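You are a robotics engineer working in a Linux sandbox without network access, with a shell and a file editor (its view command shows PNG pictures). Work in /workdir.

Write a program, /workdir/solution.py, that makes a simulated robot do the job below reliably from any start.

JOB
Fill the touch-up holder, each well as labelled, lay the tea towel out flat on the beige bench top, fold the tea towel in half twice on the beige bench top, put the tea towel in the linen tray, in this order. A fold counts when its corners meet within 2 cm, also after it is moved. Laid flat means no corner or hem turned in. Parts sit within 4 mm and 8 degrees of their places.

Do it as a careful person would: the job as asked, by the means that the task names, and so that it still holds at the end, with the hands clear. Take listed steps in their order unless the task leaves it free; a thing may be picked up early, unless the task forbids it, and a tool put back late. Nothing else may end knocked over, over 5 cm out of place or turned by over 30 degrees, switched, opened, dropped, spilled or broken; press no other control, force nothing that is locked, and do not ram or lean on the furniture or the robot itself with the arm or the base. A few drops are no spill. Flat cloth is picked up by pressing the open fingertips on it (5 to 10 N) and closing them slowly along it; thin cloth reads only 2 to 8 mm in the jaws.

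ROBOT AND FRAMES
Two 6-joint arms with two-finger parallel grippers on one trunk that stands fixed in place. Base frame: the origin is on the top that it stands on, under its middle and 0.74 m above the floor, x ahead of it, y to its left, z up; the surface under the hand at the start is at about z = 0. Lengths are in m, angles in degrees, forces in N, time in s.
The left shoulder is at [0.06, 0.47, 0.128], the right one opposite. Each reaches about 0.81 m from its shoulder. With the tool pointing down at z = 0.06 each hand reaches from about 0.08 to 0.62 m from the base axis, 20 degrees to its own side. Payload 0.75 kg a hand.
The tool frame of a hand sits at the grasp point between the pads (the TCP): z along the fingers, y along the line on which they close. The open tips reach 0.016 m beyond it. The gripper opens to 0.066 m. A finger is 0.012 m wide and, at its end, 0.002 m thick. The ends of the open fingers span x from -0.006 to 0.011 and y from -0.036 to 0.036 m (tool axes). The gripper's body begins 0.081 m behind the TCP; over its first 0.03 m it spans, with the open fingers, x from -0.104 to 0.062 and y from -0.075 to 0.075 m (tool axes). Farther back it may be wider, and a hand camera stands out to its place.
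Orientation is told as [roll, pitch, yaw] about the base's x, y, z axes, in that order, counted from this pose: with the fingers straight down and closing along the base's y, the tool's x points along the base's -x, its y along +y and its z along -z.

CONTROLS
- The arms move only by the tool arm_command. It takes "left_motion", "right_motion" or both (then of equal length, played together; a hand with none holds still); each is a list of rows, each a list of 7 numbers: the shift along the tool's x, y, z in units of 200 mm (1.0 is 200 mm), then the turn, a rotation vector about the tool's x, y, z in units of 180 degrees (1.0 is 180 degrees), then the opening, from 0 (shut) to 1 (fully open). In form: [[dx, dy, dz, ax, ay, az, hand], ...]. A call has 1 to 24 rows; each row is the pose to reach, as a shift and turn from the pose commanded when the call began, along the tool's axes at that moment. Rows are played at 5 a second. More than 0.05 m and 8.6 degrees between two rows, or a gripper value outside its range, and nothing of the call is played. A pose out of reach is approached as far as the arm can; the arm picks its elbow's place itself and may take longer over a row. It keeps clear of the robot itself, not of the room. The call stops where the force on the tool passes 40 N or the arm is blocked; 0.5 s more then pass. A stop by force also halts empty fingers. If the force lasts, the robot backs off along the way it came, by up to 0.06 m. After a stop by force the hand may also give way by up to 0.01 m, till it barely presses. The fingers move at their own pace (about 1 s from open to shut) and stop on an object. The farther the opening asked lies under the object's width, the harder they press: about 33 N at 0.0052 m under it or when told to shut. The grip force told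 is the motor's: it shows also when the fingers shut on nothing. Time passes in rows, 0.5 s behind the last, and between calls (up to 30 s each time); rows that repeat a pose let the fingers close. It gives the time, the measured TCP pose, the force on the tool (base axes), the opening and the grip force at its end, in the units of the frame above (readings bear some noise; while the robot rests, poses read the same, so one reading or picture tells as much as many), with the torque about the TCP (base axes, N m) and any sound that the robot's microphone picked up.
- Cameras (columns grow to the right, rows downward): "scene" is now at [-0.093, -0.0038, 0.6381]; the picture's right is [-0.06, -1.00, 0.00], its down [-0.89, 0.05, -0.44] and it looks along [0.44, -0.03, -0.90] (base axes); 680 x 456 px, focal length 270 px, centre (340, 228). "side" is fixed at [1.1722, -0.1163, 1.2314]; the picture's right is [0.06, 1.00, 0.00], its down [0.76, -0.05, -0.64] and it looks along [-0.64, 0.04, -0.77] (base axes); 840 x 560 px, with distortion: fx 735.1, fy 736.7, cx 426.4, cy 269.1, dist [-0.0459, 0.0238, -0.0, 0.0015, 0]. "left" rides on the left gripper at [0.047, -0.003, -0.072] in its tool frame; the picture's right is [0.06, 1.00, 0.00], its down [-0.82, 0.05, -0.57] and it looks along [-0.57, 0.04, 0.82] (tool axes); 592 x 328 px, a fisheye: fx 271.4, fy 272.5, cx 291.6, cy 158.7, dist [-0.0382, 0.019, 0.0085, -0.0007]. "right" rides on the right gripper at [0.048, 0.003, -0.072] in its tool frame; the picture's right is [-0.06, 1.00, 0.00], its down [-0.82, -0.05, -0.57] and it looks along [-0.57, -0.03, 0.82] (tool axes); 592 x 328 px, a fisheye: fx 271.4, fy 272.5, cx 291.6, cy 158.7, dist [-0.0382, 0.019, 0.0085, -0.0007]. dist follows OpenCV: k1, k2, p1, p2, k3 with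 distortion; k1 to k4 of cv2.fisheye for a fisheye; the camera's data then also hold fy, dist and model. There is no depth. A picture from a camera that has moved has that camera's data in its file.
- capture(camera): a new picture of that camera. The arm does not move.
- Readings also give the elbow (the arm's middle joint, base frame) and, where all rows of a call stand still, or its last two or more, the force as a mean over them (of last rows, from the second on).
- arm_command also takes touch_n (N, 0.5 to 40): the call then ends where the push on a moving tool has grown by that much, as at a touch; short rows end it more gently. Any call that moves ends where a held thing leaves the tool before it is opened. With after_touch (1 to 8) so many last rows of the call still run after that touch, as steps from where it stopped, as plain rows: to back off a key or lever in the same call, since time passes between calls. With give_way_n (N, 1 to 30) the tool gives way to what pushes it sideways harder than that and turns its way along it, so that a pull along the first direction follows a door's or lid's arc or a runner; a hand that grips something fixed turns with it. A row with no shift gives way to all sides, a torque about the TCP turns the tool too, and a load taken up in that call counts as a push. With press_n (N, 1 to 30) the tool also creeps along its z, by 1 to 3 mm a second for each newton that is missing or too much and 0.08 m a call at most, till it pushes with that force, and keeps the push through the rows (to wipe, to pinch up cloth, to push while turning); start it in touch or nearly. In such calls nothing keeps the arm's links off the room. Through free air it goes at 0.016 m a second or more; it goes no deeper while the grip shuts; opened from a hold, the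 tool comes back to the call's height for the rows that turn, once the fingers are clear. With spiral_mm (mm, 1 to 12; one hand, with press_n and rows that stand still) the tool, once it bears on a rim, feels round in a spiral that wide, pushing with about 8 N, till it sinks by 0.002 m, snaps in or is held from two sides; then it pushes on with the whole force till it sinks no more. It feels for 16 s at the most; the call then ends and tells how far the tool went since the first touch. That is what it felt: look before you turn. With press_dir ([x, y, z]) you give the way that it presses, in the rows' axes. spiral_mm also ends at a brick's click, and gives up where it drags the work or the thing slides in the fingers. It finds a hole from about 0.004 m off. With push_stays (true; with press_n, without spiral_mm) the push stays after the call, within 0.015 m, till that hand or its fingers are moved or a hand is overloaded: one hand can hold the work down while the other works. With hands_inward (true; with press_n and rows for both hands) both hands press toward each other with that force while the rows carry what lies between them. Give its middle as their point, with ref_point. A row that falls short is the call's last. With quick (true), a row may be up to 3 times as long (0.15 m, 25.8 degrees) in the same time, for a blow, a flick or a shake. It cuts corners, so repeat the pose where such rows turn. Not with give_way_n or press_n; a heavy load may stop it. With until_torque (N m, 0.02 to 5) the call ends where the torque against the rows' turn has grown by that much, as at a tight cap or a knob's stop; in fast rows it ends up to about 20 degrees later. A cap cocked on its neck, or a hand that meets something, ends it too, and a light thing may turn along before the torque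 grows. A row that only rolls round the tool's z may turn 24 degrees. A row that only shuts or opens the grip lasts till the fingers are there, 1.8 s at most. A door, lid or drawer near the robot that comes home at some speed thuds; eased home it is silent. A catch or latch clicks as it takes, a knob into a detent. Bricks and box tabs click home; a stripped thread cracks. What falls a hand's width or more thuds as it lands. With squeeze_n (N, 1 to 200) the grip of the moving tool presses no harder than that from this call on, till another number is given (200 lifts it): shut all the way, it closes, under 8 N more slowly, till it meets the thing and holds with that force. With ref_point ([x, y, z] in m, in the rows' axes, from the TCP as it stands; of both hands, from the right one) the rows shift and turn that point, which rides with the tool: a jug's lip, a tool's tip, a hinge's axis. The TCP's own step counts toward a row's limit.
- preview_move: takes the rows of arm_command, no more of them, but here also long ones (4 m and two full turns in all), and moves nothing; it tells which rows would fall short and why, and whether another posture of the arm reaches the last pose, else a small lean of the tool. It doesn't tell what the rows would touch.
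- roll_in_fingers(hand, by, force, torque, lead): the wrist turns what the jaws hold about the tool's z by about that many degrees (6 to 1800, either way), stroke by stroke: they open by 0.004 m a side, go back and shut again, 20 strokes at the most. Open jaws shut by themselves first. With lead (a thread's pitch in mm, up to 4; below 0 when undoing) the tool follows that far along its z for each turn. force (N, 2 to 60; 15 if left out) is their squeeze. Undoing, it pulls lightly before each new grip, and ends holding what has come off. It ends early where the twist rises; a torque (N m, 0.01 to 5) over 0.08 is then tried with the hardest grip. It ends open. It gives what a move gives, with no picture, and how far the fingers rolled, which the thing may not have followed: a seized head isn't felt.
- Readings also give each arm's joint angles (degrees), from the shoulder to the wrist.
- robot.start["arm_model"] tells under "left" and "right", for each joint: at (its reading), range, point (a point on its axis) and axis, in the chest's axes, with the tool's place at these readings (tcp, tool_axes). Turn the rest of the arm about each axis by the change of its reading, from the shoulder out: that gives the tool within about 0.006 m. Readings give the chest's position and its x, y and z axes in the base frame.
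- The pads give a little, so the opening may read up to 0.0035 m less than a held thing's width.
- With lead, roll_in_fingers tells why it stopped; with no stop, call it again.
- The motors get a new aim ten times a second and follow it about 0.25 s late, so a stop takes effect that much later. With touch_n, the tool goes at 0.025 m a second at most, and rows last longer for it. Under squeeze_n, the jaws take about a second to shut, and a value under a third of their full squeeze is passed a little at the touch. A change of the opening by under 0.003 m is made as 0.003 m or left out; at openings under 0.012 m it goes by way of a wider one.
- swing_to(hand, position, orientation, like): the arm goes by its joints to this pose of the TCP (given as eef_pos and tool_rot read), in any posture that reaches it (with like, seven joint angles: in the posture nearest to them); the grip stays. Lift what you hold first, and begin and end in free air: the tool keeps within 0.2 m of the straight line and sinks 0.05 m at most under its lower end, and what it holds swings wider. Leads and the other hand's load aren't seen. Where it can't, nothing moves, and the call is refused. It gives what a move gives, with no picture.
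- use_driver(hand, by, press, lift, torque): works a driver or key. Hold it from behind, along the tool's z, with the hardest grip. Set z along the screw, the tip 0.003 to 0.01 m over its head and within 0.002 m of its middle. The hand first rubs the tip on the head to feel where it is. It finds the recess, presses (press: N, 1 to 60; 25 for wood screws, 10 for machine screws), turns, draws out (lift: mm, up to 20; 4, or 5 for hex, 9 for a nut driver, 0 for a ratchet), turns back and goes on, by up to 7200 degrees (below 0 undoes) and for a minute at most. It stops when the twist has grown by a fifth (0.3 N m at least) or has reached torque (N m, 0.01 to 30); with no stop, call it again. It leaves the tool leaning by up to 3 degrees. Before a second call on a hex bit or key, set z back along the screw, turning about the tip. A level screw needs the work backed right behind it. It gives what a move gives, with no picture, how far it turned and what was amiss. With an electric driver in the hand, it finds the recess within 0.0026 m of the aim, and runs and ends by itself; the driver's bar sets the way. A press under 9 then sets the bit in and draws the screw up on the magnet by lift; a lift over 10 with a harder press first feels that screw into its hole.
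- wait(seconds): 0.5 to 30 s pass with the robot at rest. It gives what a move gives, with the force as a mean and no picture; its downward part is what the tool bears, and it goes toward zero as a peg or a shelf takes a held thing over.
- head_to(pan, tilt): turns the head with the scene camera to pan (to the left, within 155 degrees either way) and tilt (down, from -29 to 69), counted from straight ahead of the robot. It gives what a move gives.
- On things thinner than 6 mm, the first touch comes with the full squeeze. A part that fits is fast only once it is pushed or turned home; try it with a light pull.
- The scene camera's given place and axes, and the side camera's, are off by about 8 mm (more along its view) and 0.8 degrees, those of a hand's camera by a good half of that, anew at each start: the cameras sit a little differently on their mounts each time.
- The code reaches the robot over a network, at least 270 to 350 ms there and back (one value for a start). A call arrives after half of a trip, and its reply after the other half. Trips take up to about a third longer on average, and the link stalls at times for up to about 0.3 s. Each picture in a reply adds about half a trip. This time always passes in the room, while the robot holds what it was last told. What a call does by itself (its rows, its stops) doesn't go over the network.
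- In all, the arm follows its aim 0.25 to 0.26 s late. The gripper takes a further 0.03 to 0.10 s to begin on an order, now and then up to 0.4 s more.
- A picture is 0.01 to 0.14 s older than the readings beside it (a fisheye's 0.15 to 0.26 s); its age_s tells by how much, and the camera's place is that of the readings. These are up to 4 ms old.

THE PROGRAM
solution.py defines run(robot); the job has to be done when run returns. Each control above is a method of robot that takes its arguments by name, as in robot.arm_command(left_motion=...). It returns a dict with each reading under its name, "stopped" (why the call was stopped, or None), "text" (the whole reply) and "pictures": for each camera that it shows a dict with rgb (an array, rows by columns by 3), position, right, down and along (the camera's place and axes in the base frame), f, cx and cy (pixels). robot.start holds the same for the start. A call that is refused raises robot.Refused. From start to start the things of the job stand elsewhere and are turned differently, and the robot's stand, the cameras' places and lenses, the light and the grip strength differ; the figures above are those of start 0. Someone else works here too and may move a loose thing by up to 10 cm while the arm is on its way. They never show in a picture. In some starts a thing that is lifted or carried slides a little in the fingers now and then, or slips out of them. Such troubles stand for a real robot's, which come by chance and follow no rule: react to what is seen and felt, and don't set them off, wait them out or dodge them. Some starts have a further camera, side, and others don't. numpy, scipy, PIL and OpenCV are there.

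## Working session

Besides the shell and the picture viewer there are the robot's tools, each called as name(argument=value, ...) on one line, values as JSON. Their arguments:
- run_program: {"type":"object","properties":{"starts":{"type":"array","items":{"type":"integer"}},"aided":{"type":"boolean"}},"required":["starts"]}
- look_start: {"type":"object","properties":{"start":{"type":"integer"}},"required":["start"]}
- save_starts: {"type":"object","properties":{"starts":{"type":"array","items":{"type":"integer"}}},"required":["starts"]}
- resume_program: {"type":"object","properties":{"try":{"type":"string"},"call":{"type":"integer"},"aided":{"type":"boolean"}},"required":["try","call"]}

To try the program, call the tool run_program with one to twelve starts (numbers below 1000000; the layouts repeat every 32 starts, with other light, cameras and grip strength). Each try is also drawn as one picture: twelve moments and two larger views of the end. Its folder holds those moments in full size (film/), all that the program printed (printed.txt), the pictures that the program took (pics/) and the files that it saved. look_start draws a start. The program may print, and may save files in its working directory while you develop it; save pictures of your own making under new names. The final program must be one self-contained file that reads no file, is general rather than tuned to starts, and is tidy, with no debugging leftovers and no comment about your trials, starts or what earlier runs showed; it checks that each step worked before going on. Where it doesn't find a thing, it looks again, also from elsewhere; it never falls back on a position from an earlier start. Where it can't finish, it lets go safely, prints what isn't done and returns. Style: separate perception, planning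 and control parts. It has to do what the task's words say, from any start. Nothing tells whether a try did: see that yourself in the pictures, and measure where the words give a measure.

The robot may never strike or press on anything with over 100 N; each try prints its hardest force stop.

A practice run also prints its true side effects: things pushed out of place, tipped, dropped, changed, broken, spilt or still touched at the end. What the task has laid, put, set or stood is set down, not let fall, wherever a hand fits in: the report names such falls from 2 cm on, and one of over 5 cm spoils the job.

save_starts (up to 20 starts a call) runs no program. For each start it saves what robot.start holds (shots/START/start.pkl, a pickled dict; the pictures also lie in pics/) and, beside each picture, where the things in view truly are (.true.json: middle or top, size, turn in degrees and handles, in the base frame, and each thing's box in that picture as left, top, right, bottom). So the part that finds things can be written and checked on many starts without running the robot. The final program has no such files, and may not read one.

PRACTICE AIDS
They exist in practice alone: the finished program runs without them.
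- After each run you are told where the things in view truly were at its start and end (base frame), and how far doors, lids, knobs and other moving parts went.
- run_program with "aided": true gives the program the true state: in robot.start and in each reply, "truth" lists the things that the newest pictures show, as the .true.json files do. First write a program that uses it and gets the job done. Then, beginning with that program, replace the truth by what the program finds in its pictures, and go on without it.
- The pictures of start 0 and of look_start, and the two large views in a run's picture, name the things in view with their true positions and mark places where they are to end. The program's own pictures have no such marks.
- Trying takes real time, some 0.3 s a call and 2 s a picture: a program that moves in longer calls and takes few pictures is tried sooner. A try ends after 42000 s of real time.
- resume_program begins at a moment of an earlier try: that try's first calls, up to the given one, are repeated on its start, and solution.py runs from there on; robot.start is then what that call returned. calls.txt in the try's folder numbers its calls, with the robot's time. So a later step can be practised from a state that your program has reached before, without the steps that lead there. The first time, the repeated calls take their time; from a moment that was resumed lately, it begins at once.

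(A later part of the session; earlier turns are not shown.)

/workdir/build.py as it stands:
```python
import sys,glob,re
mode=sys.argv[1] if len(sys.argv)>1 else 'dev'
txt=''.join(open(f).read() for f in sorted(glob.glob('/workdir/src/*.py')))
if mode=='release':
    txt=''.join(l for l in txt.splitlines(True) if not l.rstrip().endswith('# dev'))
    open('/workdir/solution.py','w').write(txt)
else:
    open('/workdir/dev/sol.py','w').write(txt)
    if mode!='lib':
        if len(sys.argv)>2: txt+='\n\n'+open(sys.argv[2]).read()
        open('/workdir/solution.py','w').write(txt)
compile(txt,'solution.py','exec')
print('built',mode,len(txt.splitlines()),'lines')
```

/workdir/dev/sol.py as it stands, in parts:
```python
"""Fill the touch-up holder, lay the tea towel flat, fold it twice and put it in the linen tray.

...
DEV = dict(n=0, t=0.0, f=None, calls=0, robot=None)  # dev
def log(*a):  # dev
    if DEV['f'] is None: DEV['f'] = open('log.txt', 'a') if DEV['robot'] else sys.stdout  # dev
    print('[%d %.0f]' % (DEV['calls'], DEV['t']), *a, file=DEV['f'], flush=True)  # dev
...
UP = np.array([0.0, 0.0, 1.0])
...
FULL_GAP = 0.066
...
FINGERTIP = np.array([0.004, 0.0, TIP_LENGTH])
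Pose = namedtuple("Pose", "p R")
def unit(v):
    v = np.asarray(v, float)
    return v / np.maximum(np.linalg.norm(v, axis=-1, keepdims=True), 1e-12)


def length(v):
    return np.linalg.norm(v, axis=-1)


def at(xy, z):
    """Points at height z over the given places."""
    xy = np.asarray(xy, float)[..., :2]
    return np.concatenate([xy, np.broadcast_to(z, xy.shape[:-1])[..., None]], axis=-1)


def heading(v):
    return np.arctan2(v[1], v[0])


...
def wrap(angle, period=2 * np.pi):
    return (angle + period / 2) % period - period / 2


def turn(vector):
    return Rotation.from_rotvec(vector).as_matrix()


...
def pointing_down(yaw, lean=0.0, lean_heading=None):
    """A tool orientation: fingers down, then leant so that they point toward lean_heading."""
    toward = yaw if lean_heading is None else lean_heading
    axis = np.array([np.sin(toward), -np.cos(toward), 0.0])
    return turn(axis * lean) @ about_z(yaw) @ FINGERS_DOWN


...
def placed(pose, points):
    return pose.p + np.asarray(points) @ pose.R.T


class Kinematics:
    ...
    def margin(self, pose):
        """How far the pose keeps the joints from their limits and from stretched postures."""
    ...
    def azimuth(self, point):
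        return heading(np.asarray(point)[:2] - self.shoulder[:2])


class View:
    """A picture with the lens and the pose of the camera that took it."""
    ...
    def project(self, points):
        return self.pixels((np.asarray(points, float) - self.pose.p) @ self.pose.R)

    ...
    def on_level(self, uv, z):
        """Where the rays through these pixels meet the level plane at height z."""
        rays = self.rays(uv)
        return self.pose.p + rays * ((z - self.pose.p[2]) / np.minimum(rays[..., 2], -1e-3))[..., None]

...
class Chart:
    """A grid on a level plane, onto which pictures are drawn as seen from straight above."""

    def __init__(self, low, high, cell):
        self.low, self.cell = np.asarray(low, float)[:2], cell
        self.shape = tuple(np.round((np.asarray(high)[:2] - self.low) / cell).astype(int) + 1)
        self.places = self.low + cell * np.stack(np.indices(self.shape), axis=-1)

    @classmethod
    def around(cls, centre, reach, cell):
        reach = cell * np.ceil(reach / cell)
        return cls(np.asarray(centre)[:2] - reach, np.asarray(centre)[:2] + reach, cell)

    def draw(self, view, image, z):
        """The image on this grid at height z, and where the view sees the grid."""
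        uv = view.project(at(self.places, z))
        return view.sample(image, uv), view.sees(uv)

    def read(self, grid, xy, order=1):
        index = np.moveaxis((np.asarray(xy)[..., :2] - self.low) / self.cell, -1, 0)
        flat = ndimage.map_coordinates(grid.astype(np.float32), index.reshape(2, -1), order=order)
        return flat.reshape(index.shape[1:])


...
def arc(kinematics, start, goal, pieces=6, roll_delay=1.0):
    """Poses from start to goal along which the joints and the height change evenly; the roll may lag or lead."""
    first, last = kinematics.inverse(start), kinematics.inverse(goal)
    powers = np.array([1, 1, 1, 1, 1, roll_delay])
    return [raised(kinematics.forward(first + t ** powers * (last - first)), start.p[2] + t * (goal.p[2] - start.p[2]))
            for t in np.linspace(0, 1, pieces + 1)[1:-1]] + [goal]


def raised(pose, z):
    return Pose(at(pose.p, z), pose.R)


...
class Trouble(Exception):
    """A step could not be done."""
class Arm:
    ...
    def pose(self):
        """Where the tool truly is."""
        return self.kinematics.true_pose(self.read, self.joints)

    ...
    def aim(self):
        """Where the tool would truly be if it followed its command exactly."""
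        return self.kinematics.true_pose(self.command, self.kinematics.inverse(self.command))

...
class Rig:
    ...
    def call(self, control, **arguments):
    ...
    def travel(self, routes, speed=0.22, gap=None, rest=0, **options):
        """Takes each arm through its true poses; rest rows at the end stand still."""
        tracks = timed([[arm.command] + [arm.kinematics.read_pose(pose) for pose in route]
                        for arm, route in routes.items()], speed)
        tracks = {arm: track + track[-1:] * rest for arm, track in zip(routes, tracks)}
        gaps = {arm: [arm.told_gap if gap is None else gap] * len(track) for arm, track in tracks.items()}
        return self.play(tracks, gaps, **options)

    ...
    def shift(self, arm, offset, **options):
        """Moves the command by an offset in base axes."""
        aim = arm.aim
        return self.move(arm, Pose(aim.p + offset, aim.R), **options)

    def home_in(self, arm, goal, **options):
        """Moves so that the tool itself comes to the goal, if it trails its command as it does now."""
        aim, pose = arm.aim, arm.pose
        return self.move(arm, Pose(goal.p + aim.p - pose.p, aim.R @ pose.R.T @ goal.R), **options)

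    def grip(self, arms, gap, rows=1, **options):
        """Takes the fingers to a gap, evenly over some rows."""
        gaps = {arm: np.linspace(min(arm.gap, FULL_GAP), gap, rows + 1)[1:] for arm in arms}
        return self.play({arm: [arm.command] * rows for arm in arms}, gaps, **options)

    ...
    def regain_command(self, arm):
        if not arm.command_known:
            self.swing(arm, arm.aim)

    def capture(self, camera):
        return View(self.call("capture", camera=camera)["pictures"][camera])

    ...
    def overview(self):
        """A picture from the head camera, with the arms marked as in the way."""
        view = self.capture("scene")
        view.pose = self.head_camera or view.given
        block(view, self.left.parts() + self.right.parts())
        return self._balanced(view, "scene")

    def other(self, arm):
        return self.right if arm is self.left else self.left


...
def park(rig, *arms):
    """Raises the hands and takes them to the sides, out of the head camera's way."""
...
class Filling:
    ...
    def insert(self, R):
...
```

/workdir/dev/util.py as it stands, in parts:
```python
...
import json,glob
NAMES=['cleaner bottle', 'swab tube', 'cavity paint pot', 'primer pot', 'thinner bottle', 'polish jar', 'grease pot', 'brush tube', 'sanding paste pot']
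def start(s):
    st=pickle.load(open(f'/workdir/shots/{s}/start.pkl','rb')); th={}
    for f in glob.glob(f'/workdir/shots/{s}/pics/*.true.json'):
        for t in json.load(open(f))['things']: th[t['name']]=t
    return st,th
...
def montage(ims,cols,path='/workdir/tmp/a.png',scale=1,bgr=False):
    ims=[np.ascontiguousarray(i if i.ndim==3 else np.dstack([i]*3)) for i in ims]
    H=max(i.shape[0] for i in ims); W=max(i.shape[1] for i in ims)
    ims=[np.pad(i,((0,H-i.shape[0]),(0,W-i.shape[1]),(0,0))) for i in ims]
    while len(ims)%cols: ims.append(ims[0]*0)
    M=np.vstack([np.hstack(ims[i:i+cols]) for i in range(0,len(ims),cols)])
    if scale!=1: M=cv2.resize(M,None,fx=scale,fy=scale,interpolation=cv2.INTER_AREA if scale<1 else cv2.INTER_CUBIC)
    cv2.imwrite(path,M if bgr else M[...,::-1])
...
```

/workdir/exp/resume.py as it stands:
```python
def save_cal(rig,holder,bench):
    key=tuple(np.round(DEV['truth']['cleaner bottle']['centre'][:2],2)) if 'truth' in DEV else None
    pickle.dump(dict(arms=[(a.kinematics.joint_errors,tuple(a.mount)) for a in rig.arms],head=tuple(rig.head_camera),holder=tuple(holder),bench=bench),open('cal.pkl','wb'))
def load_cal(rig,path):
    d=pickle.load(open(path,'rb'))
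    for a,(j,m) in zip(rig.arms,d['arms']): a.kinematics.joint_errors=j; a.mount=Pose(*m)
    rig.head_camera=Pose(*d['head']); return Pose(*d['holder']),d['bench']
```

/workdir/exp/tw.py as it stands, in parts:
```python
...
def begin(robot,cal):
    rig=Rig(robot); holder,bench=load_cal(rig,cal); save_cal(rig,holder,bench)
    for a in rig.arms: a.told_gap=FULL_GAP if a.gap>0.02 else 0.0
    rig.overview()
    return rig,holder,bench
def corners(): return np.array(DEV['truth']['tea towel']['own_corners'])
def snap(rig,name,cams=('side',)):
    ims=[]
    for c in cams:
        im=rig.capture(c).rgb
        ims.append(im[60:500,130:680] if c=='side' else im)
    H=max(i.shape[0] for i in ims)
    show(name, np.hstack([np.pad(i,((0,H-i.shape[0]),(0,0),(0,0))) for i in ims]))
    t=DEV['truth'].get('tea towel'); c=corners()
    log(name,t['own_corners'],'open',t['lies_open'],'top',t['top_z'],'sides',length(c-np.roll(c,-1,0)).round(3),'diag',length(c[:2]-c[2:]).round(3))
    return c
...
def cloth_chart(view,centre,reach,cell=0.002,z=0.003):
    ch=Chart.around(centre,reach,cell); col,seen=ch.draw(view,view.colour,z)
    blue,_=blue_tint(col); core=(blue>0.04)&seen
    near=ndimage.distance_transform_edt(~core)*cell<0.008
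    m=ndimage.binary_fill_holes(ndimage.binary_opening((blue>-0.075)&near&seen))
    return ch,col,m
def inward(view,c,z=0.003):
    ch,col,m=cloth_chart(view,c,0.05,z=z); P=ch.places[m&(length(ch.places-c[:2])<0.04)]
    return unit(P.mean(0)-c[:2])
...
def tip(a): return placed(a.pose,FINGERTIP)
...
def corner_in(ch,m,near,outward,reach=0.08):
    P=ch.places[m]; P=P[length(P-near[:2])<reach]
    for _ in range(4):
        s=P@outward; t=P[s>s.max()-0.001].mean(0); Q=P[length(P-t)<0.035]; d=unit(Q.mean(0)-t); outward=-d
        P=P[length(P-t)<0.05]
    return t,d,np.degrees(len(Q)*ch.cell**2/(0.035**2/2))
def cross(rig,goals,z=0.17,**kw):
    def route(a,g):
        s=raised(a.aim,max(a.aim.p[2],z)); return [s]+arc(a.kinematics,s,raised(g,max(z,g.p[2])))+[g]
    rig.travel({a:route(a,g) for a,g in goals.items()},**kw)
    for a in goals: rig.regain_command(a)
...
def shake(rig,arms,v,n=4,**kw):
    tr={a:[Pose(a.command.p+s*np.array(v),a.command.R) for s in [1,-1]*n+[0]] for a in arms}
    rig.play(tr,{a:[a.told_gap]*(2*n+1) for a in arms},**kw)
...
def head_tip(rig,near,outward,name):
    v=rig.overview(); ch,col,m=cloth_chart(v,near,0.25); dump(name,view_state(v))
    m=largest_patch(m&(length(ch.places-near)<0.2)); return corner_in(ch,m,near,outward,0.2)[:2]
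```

```bash
cd /workdir/dev; python3 - <<'E'
from util import *
ims=[]
for s in range(32):
    st,th=start(s)
    C=np.array([th[n]['centre'][:2] for n in NAMES if n in th and length(np.array(th[n]['centre'][:2])-np.array(th['cleaner bottle']['centre'][:2]))>0.001])
    t=th['tea towel']
    print(s,'tray',th.get('linen tray',{}).get('centre'),'cont ymin',C[:,1].min(),'at x',C[C[:,1].argmin(),0],'towel',t['centre'],t['lies_open'],t['top_z'])
    v=View(st['pictures']['scene']); ch=Chart.around(t['centre'],0.18,0.002); col,_=ch.draw(v,v.rgb,0.01); col=np.ascontiguousarray(col)
    for c in t['own_corners']:
        uv=v.project(c); p=v.on_level(uv,0.01); q=((p[:2]-ch.low)/ch.cell)[::-1]; cv2.circle(col,(int(q[0]),int(q[1])),4,(255,0,0) ,1)
    col=np.ascontiguousarray(col[::-1,::-1]); cv2.putText(col,str(s),(2,12),0,0.45,(255,255,0),1); ims.append(col)
montage(ims,8)
E
```

```text
0 tray [0.41, -0.415, 0.015] cont ymin 0.154 at x 0.122 towel [0.434, -0.061, 0.021] 0.22 0.068
1 tray [0.41, -0.465, 0.015] cont ymin 0.152 at x 0.161 towel [0.381, -0.07, 0.023] 0.22 0.076
2 tray None cont ymin 0.12 at x 0.328 towel [0.38, -0.105, 0.023] 0.22 0.076
3 tray None cont ymin 0.013 at x 0.128 towel [0.422, -0.061, 0.026] 0.2 0.082
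4 tray None cont ymin 0.121 at x 0.252 towel [0.357, -0.031, 0.021] 0.25 0.06
5 tray None cont ymin -0.008 at x 0.179 towel [0.433, -0.066, 0.023] 0.24 0.07
6 tray [0.36, -0.515, 0.015] cont ymin -0.012 at x 0.102 towel [0.348, -0.089, 0.021] 0.25 0.064
7 tray [0.41, -0.465, 0.015] cont ymin 0.013 at x 0.203 towel [0.472, -0.051, 0.021] 0.26 0.062
8 tray None cont ymin 0.065 at x 0.117 towel [0.323, -0.058, 0.024] 0.21 0.072
9 tray [0.41, -0.465, 0.015] cont ymin -0.014 at x 0.296 towel [0.454, -0.046, 0.021] 0.24 0.061
10 tray None cont ymin 0.078 at x 0.265 towel [0.447, -0.029, 0.022] 0.24 0.071
11 tray None cont ymin 0.048 at x 0.318 towel [0.39, -0.061, 0.024] 0.22 0.081
12 tray [0.41, -0.465, 0.015] cont ymin 0.006 at x 0.292 towel [0.449, -0.078, 0.023] 0.23 0.074
13 tray [0.41, -0.465, 0.015] cont ymin 0.02 at x 0.308 towel [0.357, -0.1, 0.024] 0.22 0.077
14 tray None cont ymin 0.04 at x 0.203 towel [0.368, -0.026, 0.021] 0.27 0.064
15 tray None cont ymin 0.058 at x 0.262 towel [0.358, -0.075, 0.023] 0.22 0.07
16 tray None cont ymin 0.006 at x 0.172 towel [0.388, -0.096, 0.021] 0.26 0.061
17 tray None cont ymin 0.039 at x 0.261 towel [0.367, -0.067, 0.024] 0.25 0.067
18 tray None cont ymin -0.019 at x 0.22 towel [0.348, -0.139, 0.023] 0.25 0.076
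19 tray [0.36, -0.515, 0.015] cont ymin 0.087 at x 0.247 towel [0.373, -0.113, 0.021] 0.24 0.054
20 tray [0.41, -0.515, 0.015] cont ymin -0.067 at x 0.224 towel [0.412, -0.126, 0.024] 0.22 0.075
21 tray None cont ymin 0.12 at x 0.475 towel [0.449, -0.028, 0.021] 0.25 0.064
22 tray None cont ymin 0.091 at x 0.304 towel [0.339, -0.054, 0.026] 0.19 0.075
23 tray None cont ymin 0.0 at x 0.335 towel [0.436, -0.105, 0.023] 0.22 0.071
24 tray [0.41, -0.465, 0.015] cont ymin 0.017 at x 0.155 towel [0.44, -0.042, 0.021] 0.24 0.068
25 tray [0.41, -0.515, 0.015] cont ymin 0.016 at x 0.106 towel [0.437, -0.105, 0.022] 0.22 0.065
26 tray None cont ymin -0.022 at x 0.124 towel [0.388, -0.059, 0.024] 0.23 0.074
27 tray [0.41, -0.465, 0.015] cont ymin 0.064 at x 0.305 towel [0.429, -0.059, 0.02] 0.27 0.061
28 tray None cont ymin -0.013 at x 0.105 towel [0.375, -0.023, 0.021] 0.25 0.059
29 tray None cont ymin 0.049 at x 0.296 towel [0.379, -0.087, 0.025] 0.21 0.072
30 tray [0.41, -0.465, 0.015] cont ymin 0.032 at x 0.226 towel [0.44, -0.073, 0.023] 0.22 0.074
31 tray None cont ymin 0.055 at x 0.203 towel [0.405, -0.064, 0.023] 0.22 0.069
```

View /workdir/tmp/a.png

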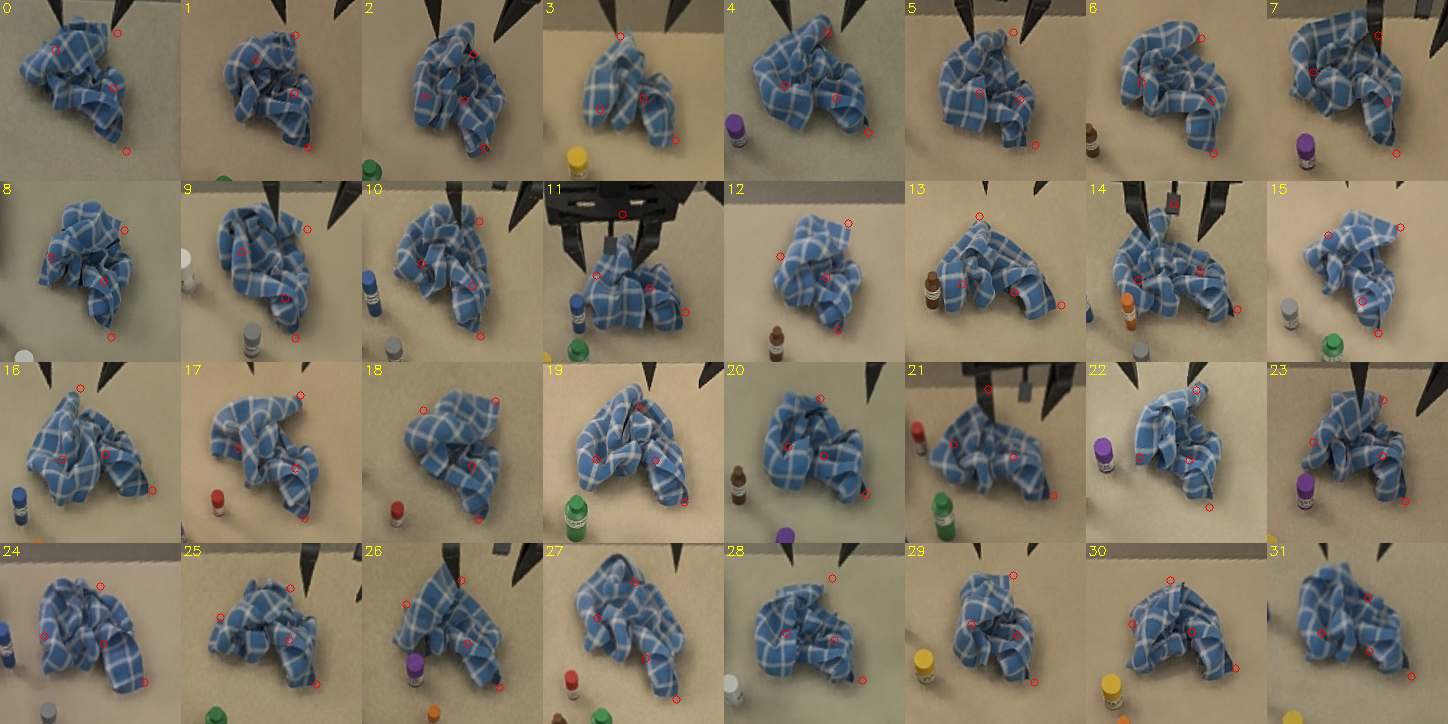

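```bash
cd /workdir && cat > exp/tw2.py <<'E'
exec(open('/workdir/exp/tw.py').read())
def tool_at(tip,R): return Pose(np.asarray(tip,float)-R@FINGERTIP,R)
def bench_pose(a,spot,ridge,z=0.0,prefer=0.0,slack=60):
    """both tips on the bench, the ridge between them along this heading"""
    K=a.kinematics; best=None
    for dev in np.radians(np.arange(-slack,slack+1,10)):
        for flip in (0,np.pi):
            for lean in np.radians(np.arange(-45,46,5)):
                yaw=ridge+dev+flip; R=pointing_down(yaw,lean); g=tool_at(at(spot,z),R)
                cost=2*abs(dev)+abs(lean*(1 if flip==0 else -1)-prefer)+0.1*abs(wrap(yaw-K.azimuth(spot)))
                if best and cost>=best[0]: continue
                if abs(wrap(yaw-K.azimuth(spot)))<2.6 and min(K.margin(g),K.margin(raised(g,g.p[2]+0.10)))>0.10: best=(cost,g,dev,lean,flip)
    if best is None: raise Trouble('no pinch at %s'%spot)
    log('   pinch plan',a.side,spot,'dev/lean/flip',np.degrees(best[2:]).round()); return best[1]
def air(a,p,yaw,least=0.0,toward=None):
    K=a.kinematics; az=K.azimuth(p) if toward is None else toward
    for lean in np.arange(least,1.9,0.02):
        g=tool_at(p,pointing_down(yaw,lean,az))
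        if K.margin(g)>0.13: return g
    raise Trouble('out of reach %s'%p)
def yaw_of(R):
    z=R[:,2]; ax=np.cross(z,-UP); n=length(ax)
    Q=turn(ax/max(n,1e-9)*np.arctan2(n,-z[2]))@R
    return heading(-Q[:,0])
def path(a,pts,yaws=None,n=4,**kw):
    """poses along tip points; yaw relative to the arm's azimuth never passes the roll limit"""
    K=a.kinematics; p0=placed(a.aim,FINGERTIP); y0=yaw_of(a.aim.R); out=[]
    r0=wrap(y0-K.azimuth(p0))
    for i,p in enumerate(pts):
        p=np.array(p,float); y1=y0 if yaws is None or yaws[i] is None else yaws[i]
        r1=np.clip(wrap(y1-K.azimuth(p)),-2.7,2.7)
        for t in np.linspace(0,1,n+1)[1:]:
            q=p0+t*(p-p0); out.append(air(a,q,K.azimuth(q)+r0+t*(r1-r0),**kw))
        p0,y0,r0=p,y1,r1
    return out
def go(rig,moves,speed=0.18,**kw):
    """moves: arm -> (points, ridge headings or None)"""
    routes={}
    for a,(pts,ridges) in moves.items():
        if ridges is not None and np.ndim(ridges)==0: ridges=[ridges]*len(pts)
        routes[a]=path(a,pts,None if ridges is None else [None if r is None else r+a.flip for r in ridges])
    return rig.travel(routes,speed=speed,**kw)
def pinch2(rig,a,spot,ridge,gap=FULL_GAP,press=7,rows=12,z=0.0,lift=0.03,**kw):
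    g=bench_pose(a,spot,ridge,z,**kw); a.flip=0.0 if abs(wrap(yaw_of(g.R)-ridge))<np.pi/2 else np.pi
    s=raised(a.aim,max(a.aim.p[2],0.12))
    rig.travel({a:[s]+arc(a.kinematics,s,raised(g,0.115))+[raised(g,0.05)]},gap=gap); rig.regain_command(a)
    rig.home_in(a,raised(g,g.p[2]-0.012),touch_n=5); z0=a.pose.p[2]
    rig.grip([a],gap,rows=3,press_n=press,press_dir=(-UP@a.command.R).tolist()); z1=a.pose.p[2]
    rig.grip([a],0.0,rows=rows,press_n=press,press_dir=(-UP@a.command.R).tolist()); z2=a.pose.p[2]; g2=a.gap
    if lift: rig.shift(a,lift*UP,speed=0.1,rest=2); rig.regain_command(a)
    c=corners(); i=length(c-tip(a)).argmin()
    log('   pinched',a.side,'tipz',(np.array([z0,z1,z2])-g.p[2]+z)*1000,'gap',g2,a.gap,'off',((tip(a)[:2]-spot[:2])*1000).round(),'corner',i,'in hand',((c[i]-tip(a))@a.pose.R*1000).round())
    return a.gap>0.0008
def stretch(rig,x,y,z,halves,ridges,limit=14,cams=None):
    L,R=rig.arms; F0=None
    for half in halves:
        go(rig,{L:([[x,y+half,z]],ridges[0]),R:([[x,y-half,z]],ridges[1])},speed=0.2 if F0 is None else 0.05,rest=2)
        F=R.force[1]-L.force[1]
        if F0 is None: F0=F
        log('   half %.3f dist %.3f'%(half,length(tip(L)-tip(R))),'F',L.force,R.force,'err',((L.read.p-L.command.p)*1000).round(),((R.read.p-R.command.p)*1000).round(),L.gap,R.gap)
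        if cams: snap(rig,'half%.0f'%(half*1000),cams)
        if F-F0>limit: break
    return half
E
cat > exp/e10.py <<'E'
exec(open('/workdir/exp/tw2.py').read())
def run(robot):
    rig,holder,bench=begin(robot,'/workdir/runs/016_start0/cal.pkl'); L,R=rig.arms
    y=-0.05; H=np.pi/2
    t,d=head_tip(rig,np.array([0.43,-0.06]),unit([-1,-0.3]),'h0')
    pinch2(rig,R,t+0.035*d,heading(d)); snap(rig,'first',('side','right'))
    go(rig,{R:([[0.30,y-0.05,0.3],[0.30,y-0.03,0.57]],[None,H])}); snap(rig,'hang',('side','scene'))
    shake(rig,[R],[0.0,0.02,0.0],n=3); rig.call('wait',seconds=2); snap(rig,'shaken',('side','scene'))
    low=corners()[:,2].min(); z=0.57-low
    go(rig,{R:([[0.30,y+0.03,z+0.02],[0.30,y-0.08,z-0.08],[0.30,y-0.27,z-0.27]],H)},speed=0.12); snap(rig,'dragged',('side','scene'))
    t,d=head_tip(rig,np.array([0.30,y+0.1]),np.array([0,1]),'h1'); log('tip',t,d)
    if not pinch2(rig,L,t+0.04*d,heading(d)): snap(rig,'missed',('side','left')); return
    snap(rig,'second',('side','left'))
    go(rig,{L:([[0.32,y+0.12,0.15]],None)})
    half=stretch(rig,0.36,y,0.34,np.arange(0.15,0.27,0.01),(-H,H))
    snap(rig,'taut',('side','scene'))
    shake(rig,[L,R],[0.015,0,0.0],n=3); rig.call('wait',seconds=2); snap(rig,'shaken',('side','scene'))
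    half-=0.008
    go(rig,{a:([[0.44,y+s*half,0.29],[0.36,y+s*half,0.2],[0.16,y+s*half,0.03]],-s*H) for a,s in ((L,1),(R,-1))},speed=0.12); snap(rig,'laid',('side','scene'))
E
python3 build.py dev exp/e10.py
```

```text
built dev 1682 lines
```

resume_program(try="runs/016_start0", call=239, aided=true)

```text
start 0: the program ran to its end; ended at 509 s after 44 calls; force stops 0; side effects: tk towel is still touched; picture: runs/020_start0/film.png
truly, at the start (base frame, m): cleaner bottle middle [0.035, 0.133, 0.053], turned -175.0 degrees; swab tube middle [0.122, 0.154, 0.043], turned -133.0 degrees; cavity paint pot middle [0.221, 0.215, 0.03], turned 92.0 degrees; primer pot middle [0.304, 0.379, 0.03], turned -76.0 degrees; thinner bottle middle [0.389, 0.181, 0.04], turned 47.0 degrees; polish jar middle [0.181, 0.385, 0.028], turned 116.0 degrees; grease pot middle [0.268, 0.461, 0.028], turned -78.0 degrees; brush tube middle [0.024, 0.278, 0.043], turned 170.0 degrees; sanding paste pot middle [0.326, 0.313, 0.028], turned -26.0 degrees; tea towel middle [0.434, -0.061, 0.021], its own corners [[0.446, -0.108, 0.002], [0.314, -0.132, 0.01], [0.495, 0.01, 0.03], [0.559, -0.116, 0.001]], 22% lying open; beige bench top top [0.26, -0.02, 0.0], turned 90.0 degrees; tray top [0.41, -0.415, 0.004], turned 90.0 degrees; touch-up holder middle [0.475, 0.32, 0.016], turned 90.0 degrees; linen tray middle [0.41, -0.415, 0.015], turned 90.0 degrees
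truly, at the end (base frame, m): cleaner bottle middle [0.403, 0.261, 0.059], turned -161.0 degrees; swab tube middle [0.402, 0.322, 0.049], turned -78.0 degrees; cavity paint pot middle [0.402, 0.383, 0.036], turned 136.0 degrees; primer pot middle [0.464, 0.262, 0.036], turned -83.0 degrees; thinner bottle middle [0.463, 0.321, 0.046], turned 38.0 degrees; polish jar middle [0.465, 0.382, 0.034], turned 139.0 degrees; grease pot middle [0.525, 0.261, 0.034], turned -100.0 degrees; brush tube middle [0.526, 0.321, 0.049], turned -106.0 degrees; sanding paste pot middle [0.526, 0.382, 0.034], turned -5.0 degrees; tea towel middle [0.186, -0.038, 0.021], its own corners [[0.316, -0.093, 0.001], [0.15, -0.233, 0.041], [0.285, 0.091, 0.001], [0.167, 0.136, 0.027]], 32% lying open; beige bench top top [0.26, -0.02, 0.0], turned 90.0 degrees; tray top [0.41, -0.415, 0.004], turned 90.0 degrees; linen tray middle [0.41, -0.415, 0.015], turned 90.0 degrees; touch-up holder middle [0.469, 0.322, 0.016], turned 90.0 degrees
```

```bash
cd /workdir && cat runs/020_start0/log.txt | cut -c1-230; python3 - <<'E'
import cv2,glob,numpy as np,sys
sys.path.insert(0,'dev')
from util import montage
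ims=[]
for f in sorted(glob.glob('runs/020_start0/v*.jpg')):
    im=cv2.imread(f); a=im[:440,120:470]; b=im[:,550:]; b=b[:440,b.shape[1]//2-175:b.shape[1]//2+175]
    im=np.ascontiguousarray(np.hstack([a,b])); cv2.putText(im,f.split('/')[-1][:-4],(3,14),0,0.5,(0,255,255),1); ims.append(im)
montage(ims,3,bgr=True,scale=0.75)
E
```

```text
[2 0]    pinch plan right [ 0.3457 -0.1255] dev/lean/flip [0. 0. 0.]
[5 436]    stopped: stopped in row 1 (right hand): the force on the tool changed by as much as was asked; the commanded pose now lies on the row's line, as far along as the tool got
[7 440]    stopped: stopped in row 7 (right hand): the held thing left the tool; the commanded pose is now the measured one
[9 443]    pinched right tipz [1.3602 1.3515 1.5439] gap 0.0278 0.0021 off [-0. -4.] corner 1 in hand [ 24.  20. -14.]
[11 443] first [[0.444, -0.114, 0.001], [0.317, -0.116, 0.033], [0.495, 0.009, 0.031], [0.56, -0.116, 0.001]] open 0.23 top 0.083 sides [0.131 0.218 0.144 0.116] diag [0.136 0.245]
[14 449] hang [[0.333, -0.097, 0.424], [0.298, -0.094, 0.527], [0.183, -0.11, 0.267], [0.273, 0.0, 0.187]] open 0.12 top 0.594 sides [0.109 0.285 0.163 0.263] diag [0.218 0.354]
[18 456] shaken [[0.328, -0.107, 0.438], [0.294, -0.104, 0.54], [0.197, -0.126, 0.276], [0.267, -0.004, 0.202]] open 0.12 top 0.607 sides [0.108 0.282 0.159 0.265] diag [0.209 0.354]
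[22 464] dragged [[0.333, -0.26, 0.001], [0.29, -0.349, 0.105], [0.265, -0.085, 0.001], [0.302, -0.025, 0.001]] open 0.27 top 0.145 sides [0.143 0.285 0.07  0.237] diag [0.188 0.34 ]
[23 464] tip [ 0.295 -0.014] [-0.055  -0.9985]
[23 464]    pinch plan left [ 0.2928 -0.0539] dev/lean/flip [0. 5. 0.]
[26 473]    stopped: stopped in row 1 (left hand): the force on the tool changed by as much as was asked; the commanded pose now lies on the row's line, as far along as the tool got
[30 488]    pinched left tipz [-1.3458 -1.1834  0.5969] gap 0.0058 0.0058 off [0. 0.] corner 3 in hand [25.  8. -4.]
[32 488] second [[0.333, -0.26, 0.001], [0.29, -0.35, 0.106], [0.27, -0.083, 0.001], [0.302, -0.029, 0.013]] open 0.25 top 0.146 sides [0.145 0.288 0.064 0.233] diag [0.188 0.334]
[34 494]    half 0.150 dist 0.292 F [-0.2  1.5 -2.9] [-5.1 -4.7 -5.9] err [  5.  -8. -25.] [  6.   2. -10.] 0.0056 0.0021
[35 496]    half 0.160 dist 0.305 F [ 5.6 -6.8  5. ] [0.8 1.4 0.6] err [  6.  -9. -21.] [  6.   6. -16.] 0.0056 0.0021
[37 496] taut [[0.403, -0.094, 0.192], [0.356, -0.234, 0.339], [0.38, 0.079, 0.176], [0.374, 0.135, 0.319]] open 0.18 top 0.381 sides [0.208 0.354 0.154 0.263] diag [0.175 0.37 ]
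[41 502] shaken [[0.404, -0.083, 0.199], [0.355, -0.237, 0.34], [0.375, 0.084, 0.185], [0.37, 0.14, 0.328]] open 0.19 top 0.383 sides [0.214 0.357 0.154 0.26 ] diag [0.17  0.377]
[44 508] laid [[0.317, -0.093, 0.001], [0.15, -0.233, 0.041], [0.285, 0.091, 0.001], [0.167, 0.135, 0.027]] open 0.32 top 0.083 sides [0.222 0.353 0.129 0.274] diag [0.187 0.369]
```

View /workdir/tmp/a.png

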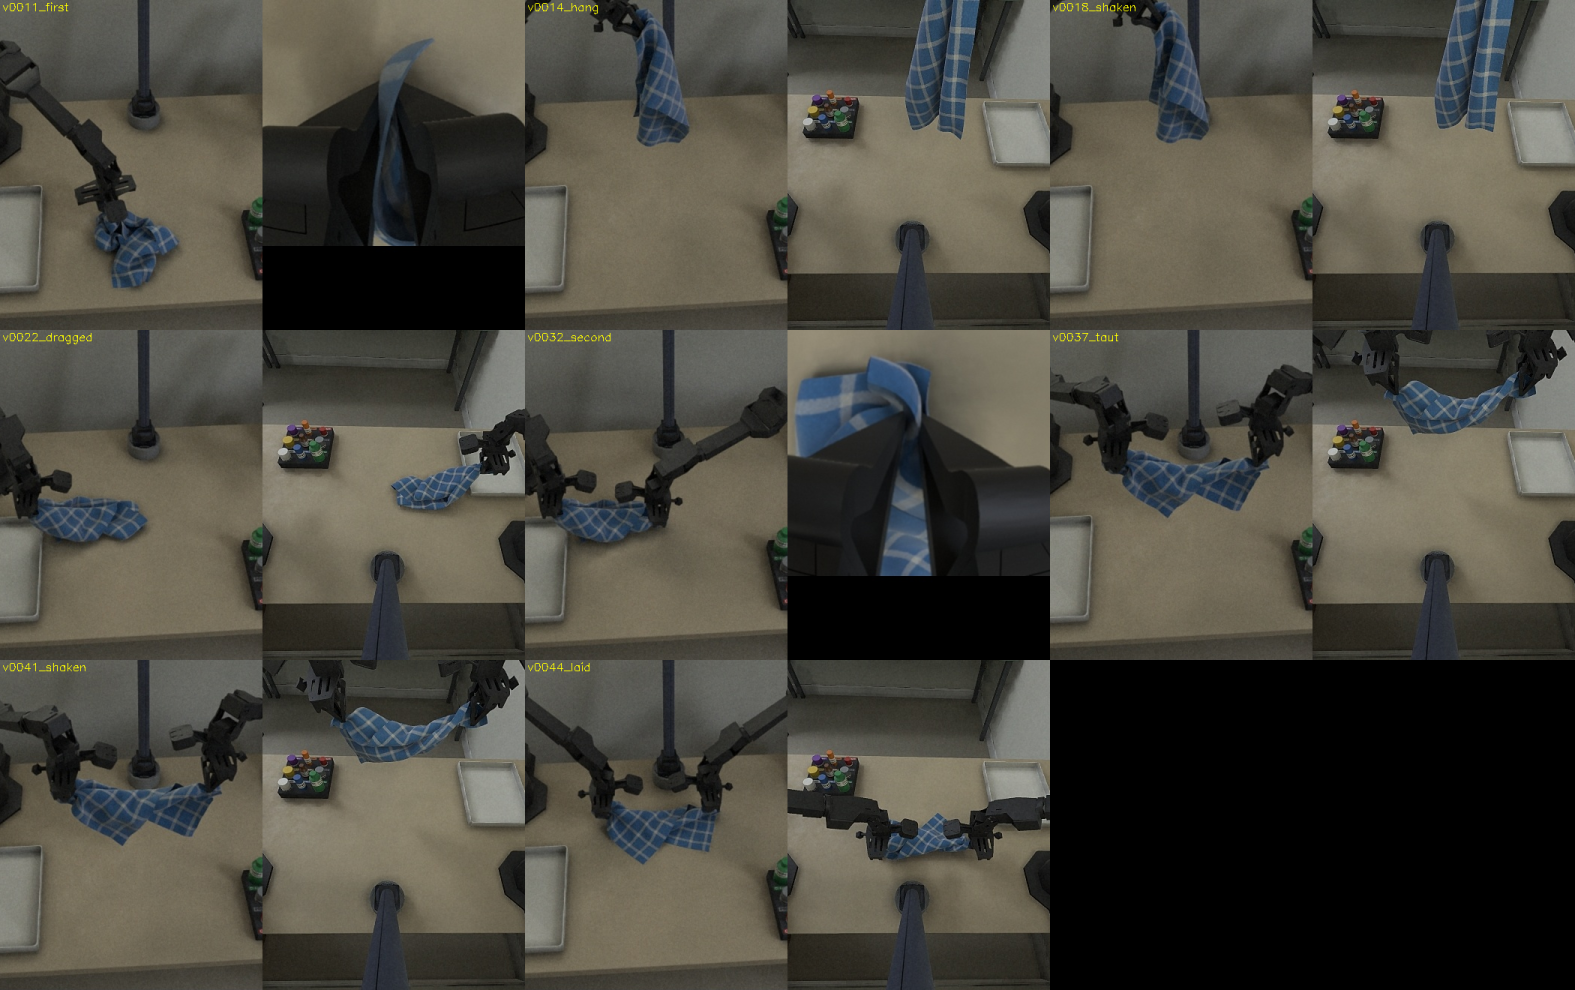

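```bash
cd /workdir && cat >> exp/tw2.py <<'E'
def close_on(rig,a,press,rows):
    while True:
        left=max(1,int(np.ceil(rows*a.gap/FULL_GAP)))
        if not rig.grip([a],0.0,rows=left,press_n=press,press_dir=(-UP@a.command.R).tolist()): return
def pinch2(rig,a,spot,ridge,gap=FULL_GAP,press=7,rows=12,z=0.0,lift=0.03,high=0.115,**kw):
    g=bench_pose(a,spot,ridge,z,**kw); a.flip=0.0 if abs(wrap(yaw_of(g.R)-ridge))<np.pi/2 else np.pi
    s=raised(a.aim,max(a.aim.p[2],high))
    rig.travel({a:[s]+arc(a.kinematics,s,raised(g,high))+[raised(g,g.p[2]+0.03)]},gap=gap); rig.regain_command(a)
    rig.home_in(a,raised(g,g.p[2]-0.012),touch_n=5); z0=a.pose.p[2]
    close_on(rig,a,press,rows); z2=a.pose.p[2]; g2=a.gap
    if lift: rig.shift(a,lift*UP,speed=0.1,rest=2); rig.regain_command(a)
    c=corners(); i=length(c-tip(a)).argmin()
    log('   pinched',a.side,'tipz',((np.array([z0,z2])-g.p[2]+z)*1000).round(1),'gap',g2,a.gap,'off',((tip(a)[:2]-spot[:2])*1000).round(),'corner',i,'in hand',((c[i]-tip(a))@a.pose.R*1000).round())
    return a.gap>0.0008
def pull_taut(rig,force=4):
    L,R=rig.arms
    for k in range(6):
        a=rig.arms[k%2]; b=rig.other(a); u=unit((tip(a)-tip(b))*[1,1,0]); p=tip(a); t=DEV['t']
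        rig.grip([a],0.0,rows=10,press_n=force,press_dir=(u@a.command.R).tolist())
        moved=(tip(a)-p)@u
        log('   pull',a.side,'moved %.3f dist %.3f dt %.1f'%(moved,length(tip(L)-tip(R)),DEV['t']-t),'F',L.force,R.force,'z',tip(L)[2].round(3),tip(R)[2].round(3),L.gap,R.gap,[(k,v) for k,v in DEV['reply'].items() if 'press' in k or 'went' in k])
        if moved<0.012: break
    for a in rig.arms: rig.regain_command(a)
    return length(tip(L)-tip(R))/2
def release(rig,arms,gap=0.04,up=0.08):
    rig.grip(arms,gap,rows=4)
    rig.travel({a:[raised(a.aim,a.aim.p[2]+up)] for a in arms},speed=0.12)
def truth_corner(rig,i):
    c=corners()[i]; v=rig.overview(); return c[:2],inward(v,c)
def lay(rig,y,half,ridges,x0=0.44,x1=0.16,z0=0.31,z1=0.02,speed=0.12):
    L,R=rig.arms
    return go(rig,{a:([[x0,y+s*half,z0],[x0-0.3*(x0-x1),y+s*half,z0-0.33*(z0-z1)],[x1,y+s*half,z1]],r) for a,s,r in ((L,1,ridges[0]),(R,-1,ridges[1]))},speed=speed)
E
cat > dev/sn.py <<'E'
import cv2,glob,numpy as np,sys
sys.path.insert(0,'/workdir/dev')
from util import montage
# usage: sn.py run cols scale [name filters]
ims=[]
for f in sorted(glob.glob(f'/workdir/runs/{sys.argv[1]}/v*.jpg')):
    if len(sys.argv)>4 and not any(k in f.split('/')[-1] for k in sys.argv[4:]): continue
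    im=cv2.imread(f); a=im[:440,100:470]; b=im[:,550:]
    if b.shape[1]>100: a=np.hstack([a,b[:440,b.shape[1]//2-175:b.shape[1]//2+175]])
    im=np.ascontiguousarray(a); cv2.putText(im,f.split('/')[-1][:-4],(3,16),0,0.6,(0,255,255),1); ims.append(im)
montage(ims,int(sys.argv[2]),bgr=True,scale=float(sys.argv[3]))
E
cat > exp/e11.py <<'E'
exec(open('/workdir/exp/tw2.py').read())
def run(robot):
    rig,holder,bench=begin(robot,'/workdir/runs/016_start0/cal.pkl'); L,R=rig.arms
    y=-0.05; H=np.pi/2
    t,d=head_tip(rig,np.array([0.43,-0.06]),unit([-1,-0.3]),'h0')
    pinch2(rig,R,t+0.022*d,heading(d),gap=0.035)
    go(rig,{R:([[0.30,y-0.05,0.3],[0.30,y-0.03,0.57]],[None,H])}); snap(rig,'hang')
    shake(rig,[R],[0.0,0.0,-0.024],n=3); rig.call('wait',seconds=1); snap(rig,'shaken')
    low=corners()[:,2].min(); z=0.57-low
    go(rig,{R:([[0.30,y+0.12,z+0.02],[0.30,y+0.0,z-0.08],[0.30,y-0.2,z-0.27]],H)},speed=0.12); snap(rig,'dragged')
    t,d=head_tip(rig,np.array([0.30,y+0.1]),np.array([0,1]),'h1'); log('tip',t,d)
    if not pinch2(rig,L,t+0.03*d,heading(d),gap=0.05): snap(rig,'missed'); return
    go(rig,{L:([[0.32,y+0.15,0.15]],None)})
    go(rig,{L:([[0.36,y+0.15,0.34]],-H),R:([[0.36,y-0.15,0.34]],H)},rest=2)
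    half=pull_taut(rig); snap(rig,'taut')
    shake(rig,[L,R],[0.0,0,0.02],n=3); rig.call('wait',seconds=1); snap(rig,'shaken')
    lay(rig,y,half-0.01,(-H,H),x0=0.46,x1=0.2,z0=0.27,z1=0.04); snap(rig,'laid')
    c=corners(); i=c[:,0].argmax(); a=L if c[i,1]>y else R; b=rig.other(a)
    release(rig,[a]); t,d=truth_corner(rig,i)
    if not pinch2(rig,a,t+0.028*d,heading(d),gap=0.045): snap(rig,'missed'); return
    snap(rig,'third')
    go(rig,{a:([tip(a)+0.15*UP],None),b:([tip(b)+0.15*UP],None)})
    go(rig,{L:([[0.36,y+0.12,0.36]],-H/2),R:([[0.36,y-0.12,0.36]],H/2)},rest=2); snap(rig,'pair')
    half=pull_taut(rig); snap(rig,'taut')
    shake(rig,[L,R],[0.0,0,0.02],n=3); rig.call('wait',seconds=1); snap(rig,'shaken')
    lay(rig,y,half-0.005,(-H/2,H/2),x0=0.46,x1=0.16,z0=0.31,z1=0.015); snap(rig,'laid')
    release(rig,[L,R]); park(rig,L,R); snap(rig,'end')
E
python3 build.py dev exp/e11.py
```

```text
built dev 1690 lines
```

resume_program(try="runs/016_start0", call=239, aided=true)

```text
start 0: the program ran to its end; ended at 482 s after 24 calls; force stops 0; side effects: tk towel is still touched; picture: runs/021_start0/film.png
truly, at the start (base frame, m): cleaner bottle middle [0.035, 0.133, 0.053], turned -175.0 degrees; swab tube middle [0.122, 0.154, 0.043], turned -133.0 degrees; cavity paint pot middle [0.221, 0.215, 0.03], turned 92.0 degrees; primer pot middle [0.304, 0.379, 0.03], turned -76.0 degrees; thinner bottle middle [0.389, 0.181, 0.04], turned 47.0 degrees; polish jar middle [0.181, 0.385, 0.028], turned 116.0 degrees; grease pot middle [0.268, 0.461, 0.028], turned -78.0 degrees; brush tube middle [0.024, 0.278, 0.043], turned 170.0 degrees; sanding paste pot middle [0.326, 0.313, 0.028], turned -26.0 degrees; tea towel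 middle [0.434, -0.061, 0.021], its own corners [[0.446, -0.108, 0.002], [0.314, -0.132, 0.01], [0.495, 0.01, 0.03], [0.559, -0.116, 0.001]], 22% lying open; beige bench top top [0.26, -0.02, 0.0], turned 90.0 degrees; tray top [0.41, -0.415, 0.004], turned 90.0 degrees; touch-up holder middle [0.475, 0.32, 0.016], turned 90.0 degrees; linen tray middle [0.41, -0.415, 0.015], turned 90.0 degrees
truly, at the end (base frame, m): cleaner bottle middle [0.403, 0.261, 0.059], turned -161.0 degrees; swab tube middle [0.402, 0.322, 0.049], turned -78.0 degrees; cavity paint pot middle [0.402, 0.383, 0.036], turned 136.0 degrees; primer pot middle [0.464, 0.262, 0.036], turned -83.0 degrees; thinner bottle middle [0.463, 0.321, 0.046], turned 38.0 degrees; polish jar middle [0.465, 0.382, 0.034], turned 139.0 degrees; grease pot middle [0.525, 0.261, 0.034], turned -100.0 degrees; brush tube middle [0.526, 0.321, 0.049], turned -106.0 degrees; sanding paste pot middle [0.526, 0.382, 0.034], turned -5.0 degrees; tea towel middle [0.295, -0.085, 0.041], its own corners [[0.299, -0.107, 0.027], [0.306, -0.269, 0.186], [0.312, -0.013, 0.001], [0.322, 0.108, 0.001]], 32% lying open; beige bench top top [0.26, -0.02, 0.0], turned 90.0 degrees; tray top [0.41, -0.415, 0.004], turned 90.0 degrees; linen tray middle [0.41, -0.415, 0.015], turned 90.0 degrees; touch-up holder middle [0.469, 0.322, 0.016], turned 90.0 degrees
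```

```bash
cd /workdir && cat runs/021_start0/log.txt | grep -v 'force on the tool changed' | cut -c1-230; python3 dev/sn.py 021_start0 6 0.7
```

```text
[2 0]    pinch plan right [ 0.3332 -0.129 ] dev/lean/flip [0. 0. 0.]
[8 447]    pinched right tipz [2.6 2.6] gap 0.0022 0.0021 off [-4. -2.] corner 1 in hand [19. -1. -8.]
[10 452] hang [[0.309, -0.058, 0.297], [0.309, -0.09, 0.541], [0.288, -0.093, 0.182], [0.332, -0.01, 0.089]] open 0.16 top 0.569 sides [0.246 0.36  0.132 0.215] diag [0.122 0.46 ]
[11 454]    SHORT right hand out of reach, approached as far as the arm can row 2 (row 2: the arm is stretched; short by 0.007 m and 0.0 degrees)
[13 456] shaken [[0.316, -0.069, 0.326], [0.305, -0.099, 0.57], [0.307, -0.091, 0.21], [0.329, -0.013, 0.118]] open 0.15 top 0.598 sides [0.246 0.36  0.123 0.216] diag [0.118 0.461]
[16 464] dragged [[0.296, -0.106, 0.029], [0.306, -0.268, 0.185], [0.315, -0.014, 0.001], [0.311, 0.112, 0.001]] open 0.32 top 0.192 sides [0.225 0.314 0.126 0.22 ] diag [0.098 0.422]
[17 464] tip [0.3127 0.1273] [-0.4012 -0.916 ]
[17 464]    pinch plan left [0.3006 0.0999] dev/lean/flip [0. 0. 0.]
[23 481]    pinched left tipz [ 0.1 -0.1] gap 0.0 0.0 off [-1.  4.] corner 3 in hand [13. 19.  7.]
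[24 481] missed [[0.299, -0.107, 0.027], [0.306, -0.269, 0.186], [0.312, -0.013, 0.001], [0.322, 0.108, 0.001]] open 0.32 top 0.192 sides [0.227 0.316 0.121 0.218] diag [0.098 0.42 ]
```

```bash
cd /workdir && ls runs/021_start0/pics/*.png; python3 - <<'E'
import cv2,glob,numpy as np
fs=sorted(glob.glob('runs/021_start0/pics/*side.png')); ims=[cv2.resize(cv2.imread(f)[230:400,290:520],None,fx=3,fy=3,interpolation=cv2.INTER_CUBIC) for f in fs[-2:]]
cv2.imwrite('tmp/a.png',np.hstack(ims))
E
```

```text
runs/021_start0/pics/278_scene.png
runs/021_start0/pics/279_scene.png
runs/021_start0/pics/280_scene.png
runs/021_start0/pics/289_side.png
runs/021_start0/pics/292_side.png
runs/021_start0/pics/295_side.png
runs/021_start0/pics/296_scene.png
runs/021_start0/pics/303_side.png
```

View /workdir/tmp/a.png

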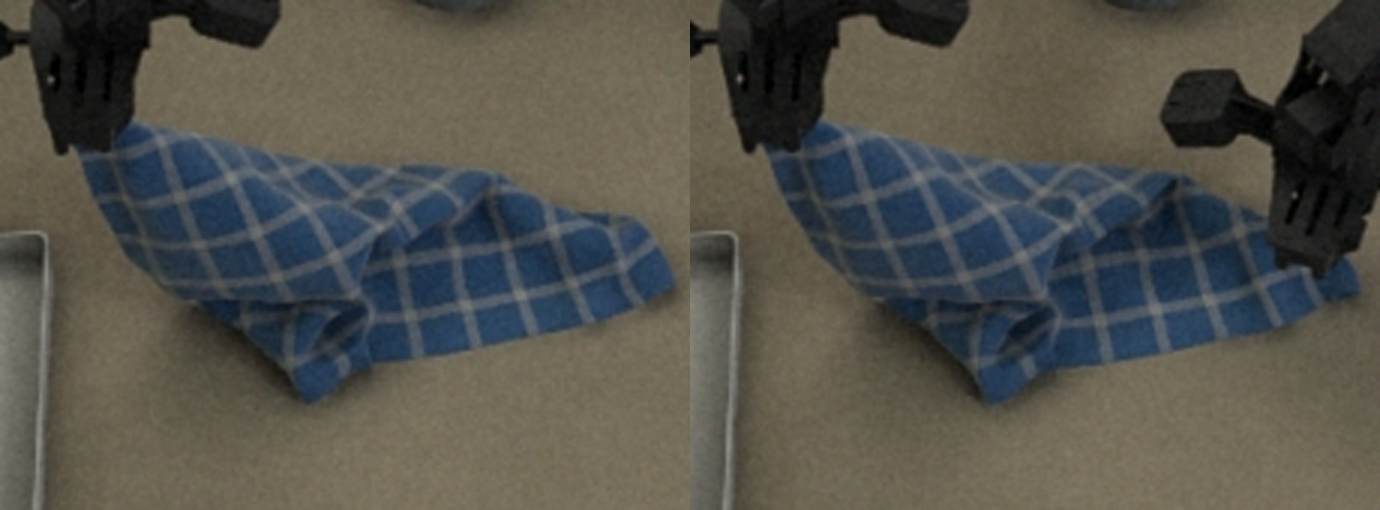

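```bash
cd /workdir && tail -9 runs/021_start0/calls.txt; cat >> exp/tw2.py <<'E'
def truth_corner(rig,i):
    v=rig.overview(); c=corners()[i]; ch,col,m=cloth_chart(v,c,0.09)
    P=ch.places[m&(length(ch.places-c[:2])<0.06)]; d=unit(P.mean(0)-c[:2])
    return c[:2],corner_in(ch,m,c,-d,0.05)[1]
def take(rig,a,i,tries=((0.03,0.045),(0.04,0.06),(0.05,0.066))):
    t,d=truth_corner(rig,i)
    for inset,gap in tries:
        if pinch2(rig,a,t+inset*d,heading(d),gap=gap,high=0.10): return True
        rig.capture('side'); t=corners()[i,:2]
    snap(rig,'missed'); raise Trouble('missed')
E
python3 - <<'E'
s=open('exp/e11.py').read()
s=s.replace("""    t,d=head_tip(rig,np.array([0.30,y+0.1]),np.array([0,1]),'h1'); log('tip',t,d)
    if not pinch2(rig,L,t+0.03*d,heading(d),gap=0.05): snap(rig,'missed'); return
""","    take(rig,L,3)\n").replace("""; t,d=truth_corner(rig,i)
    if not pinch2(rig,a,t+0.028*d,heading(d),gap=0.045): snap(rig,'missed'); return
""","; take(rig,a,i)\n")
open('exp/e11.py','w').write(s)
E
python3 build.py dev exp/e11.py
```

```text
255 463.9 s capture
256 464.4 s capture
257 468.6 s arm_command
258 469.7 s swing_to
259 472.2 s arm_command
260 478.0 s arm_command
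261 479.7 s arm_command
262 480.8 s swing_to
263 481.1 s capture
built dev 1688 lines
```

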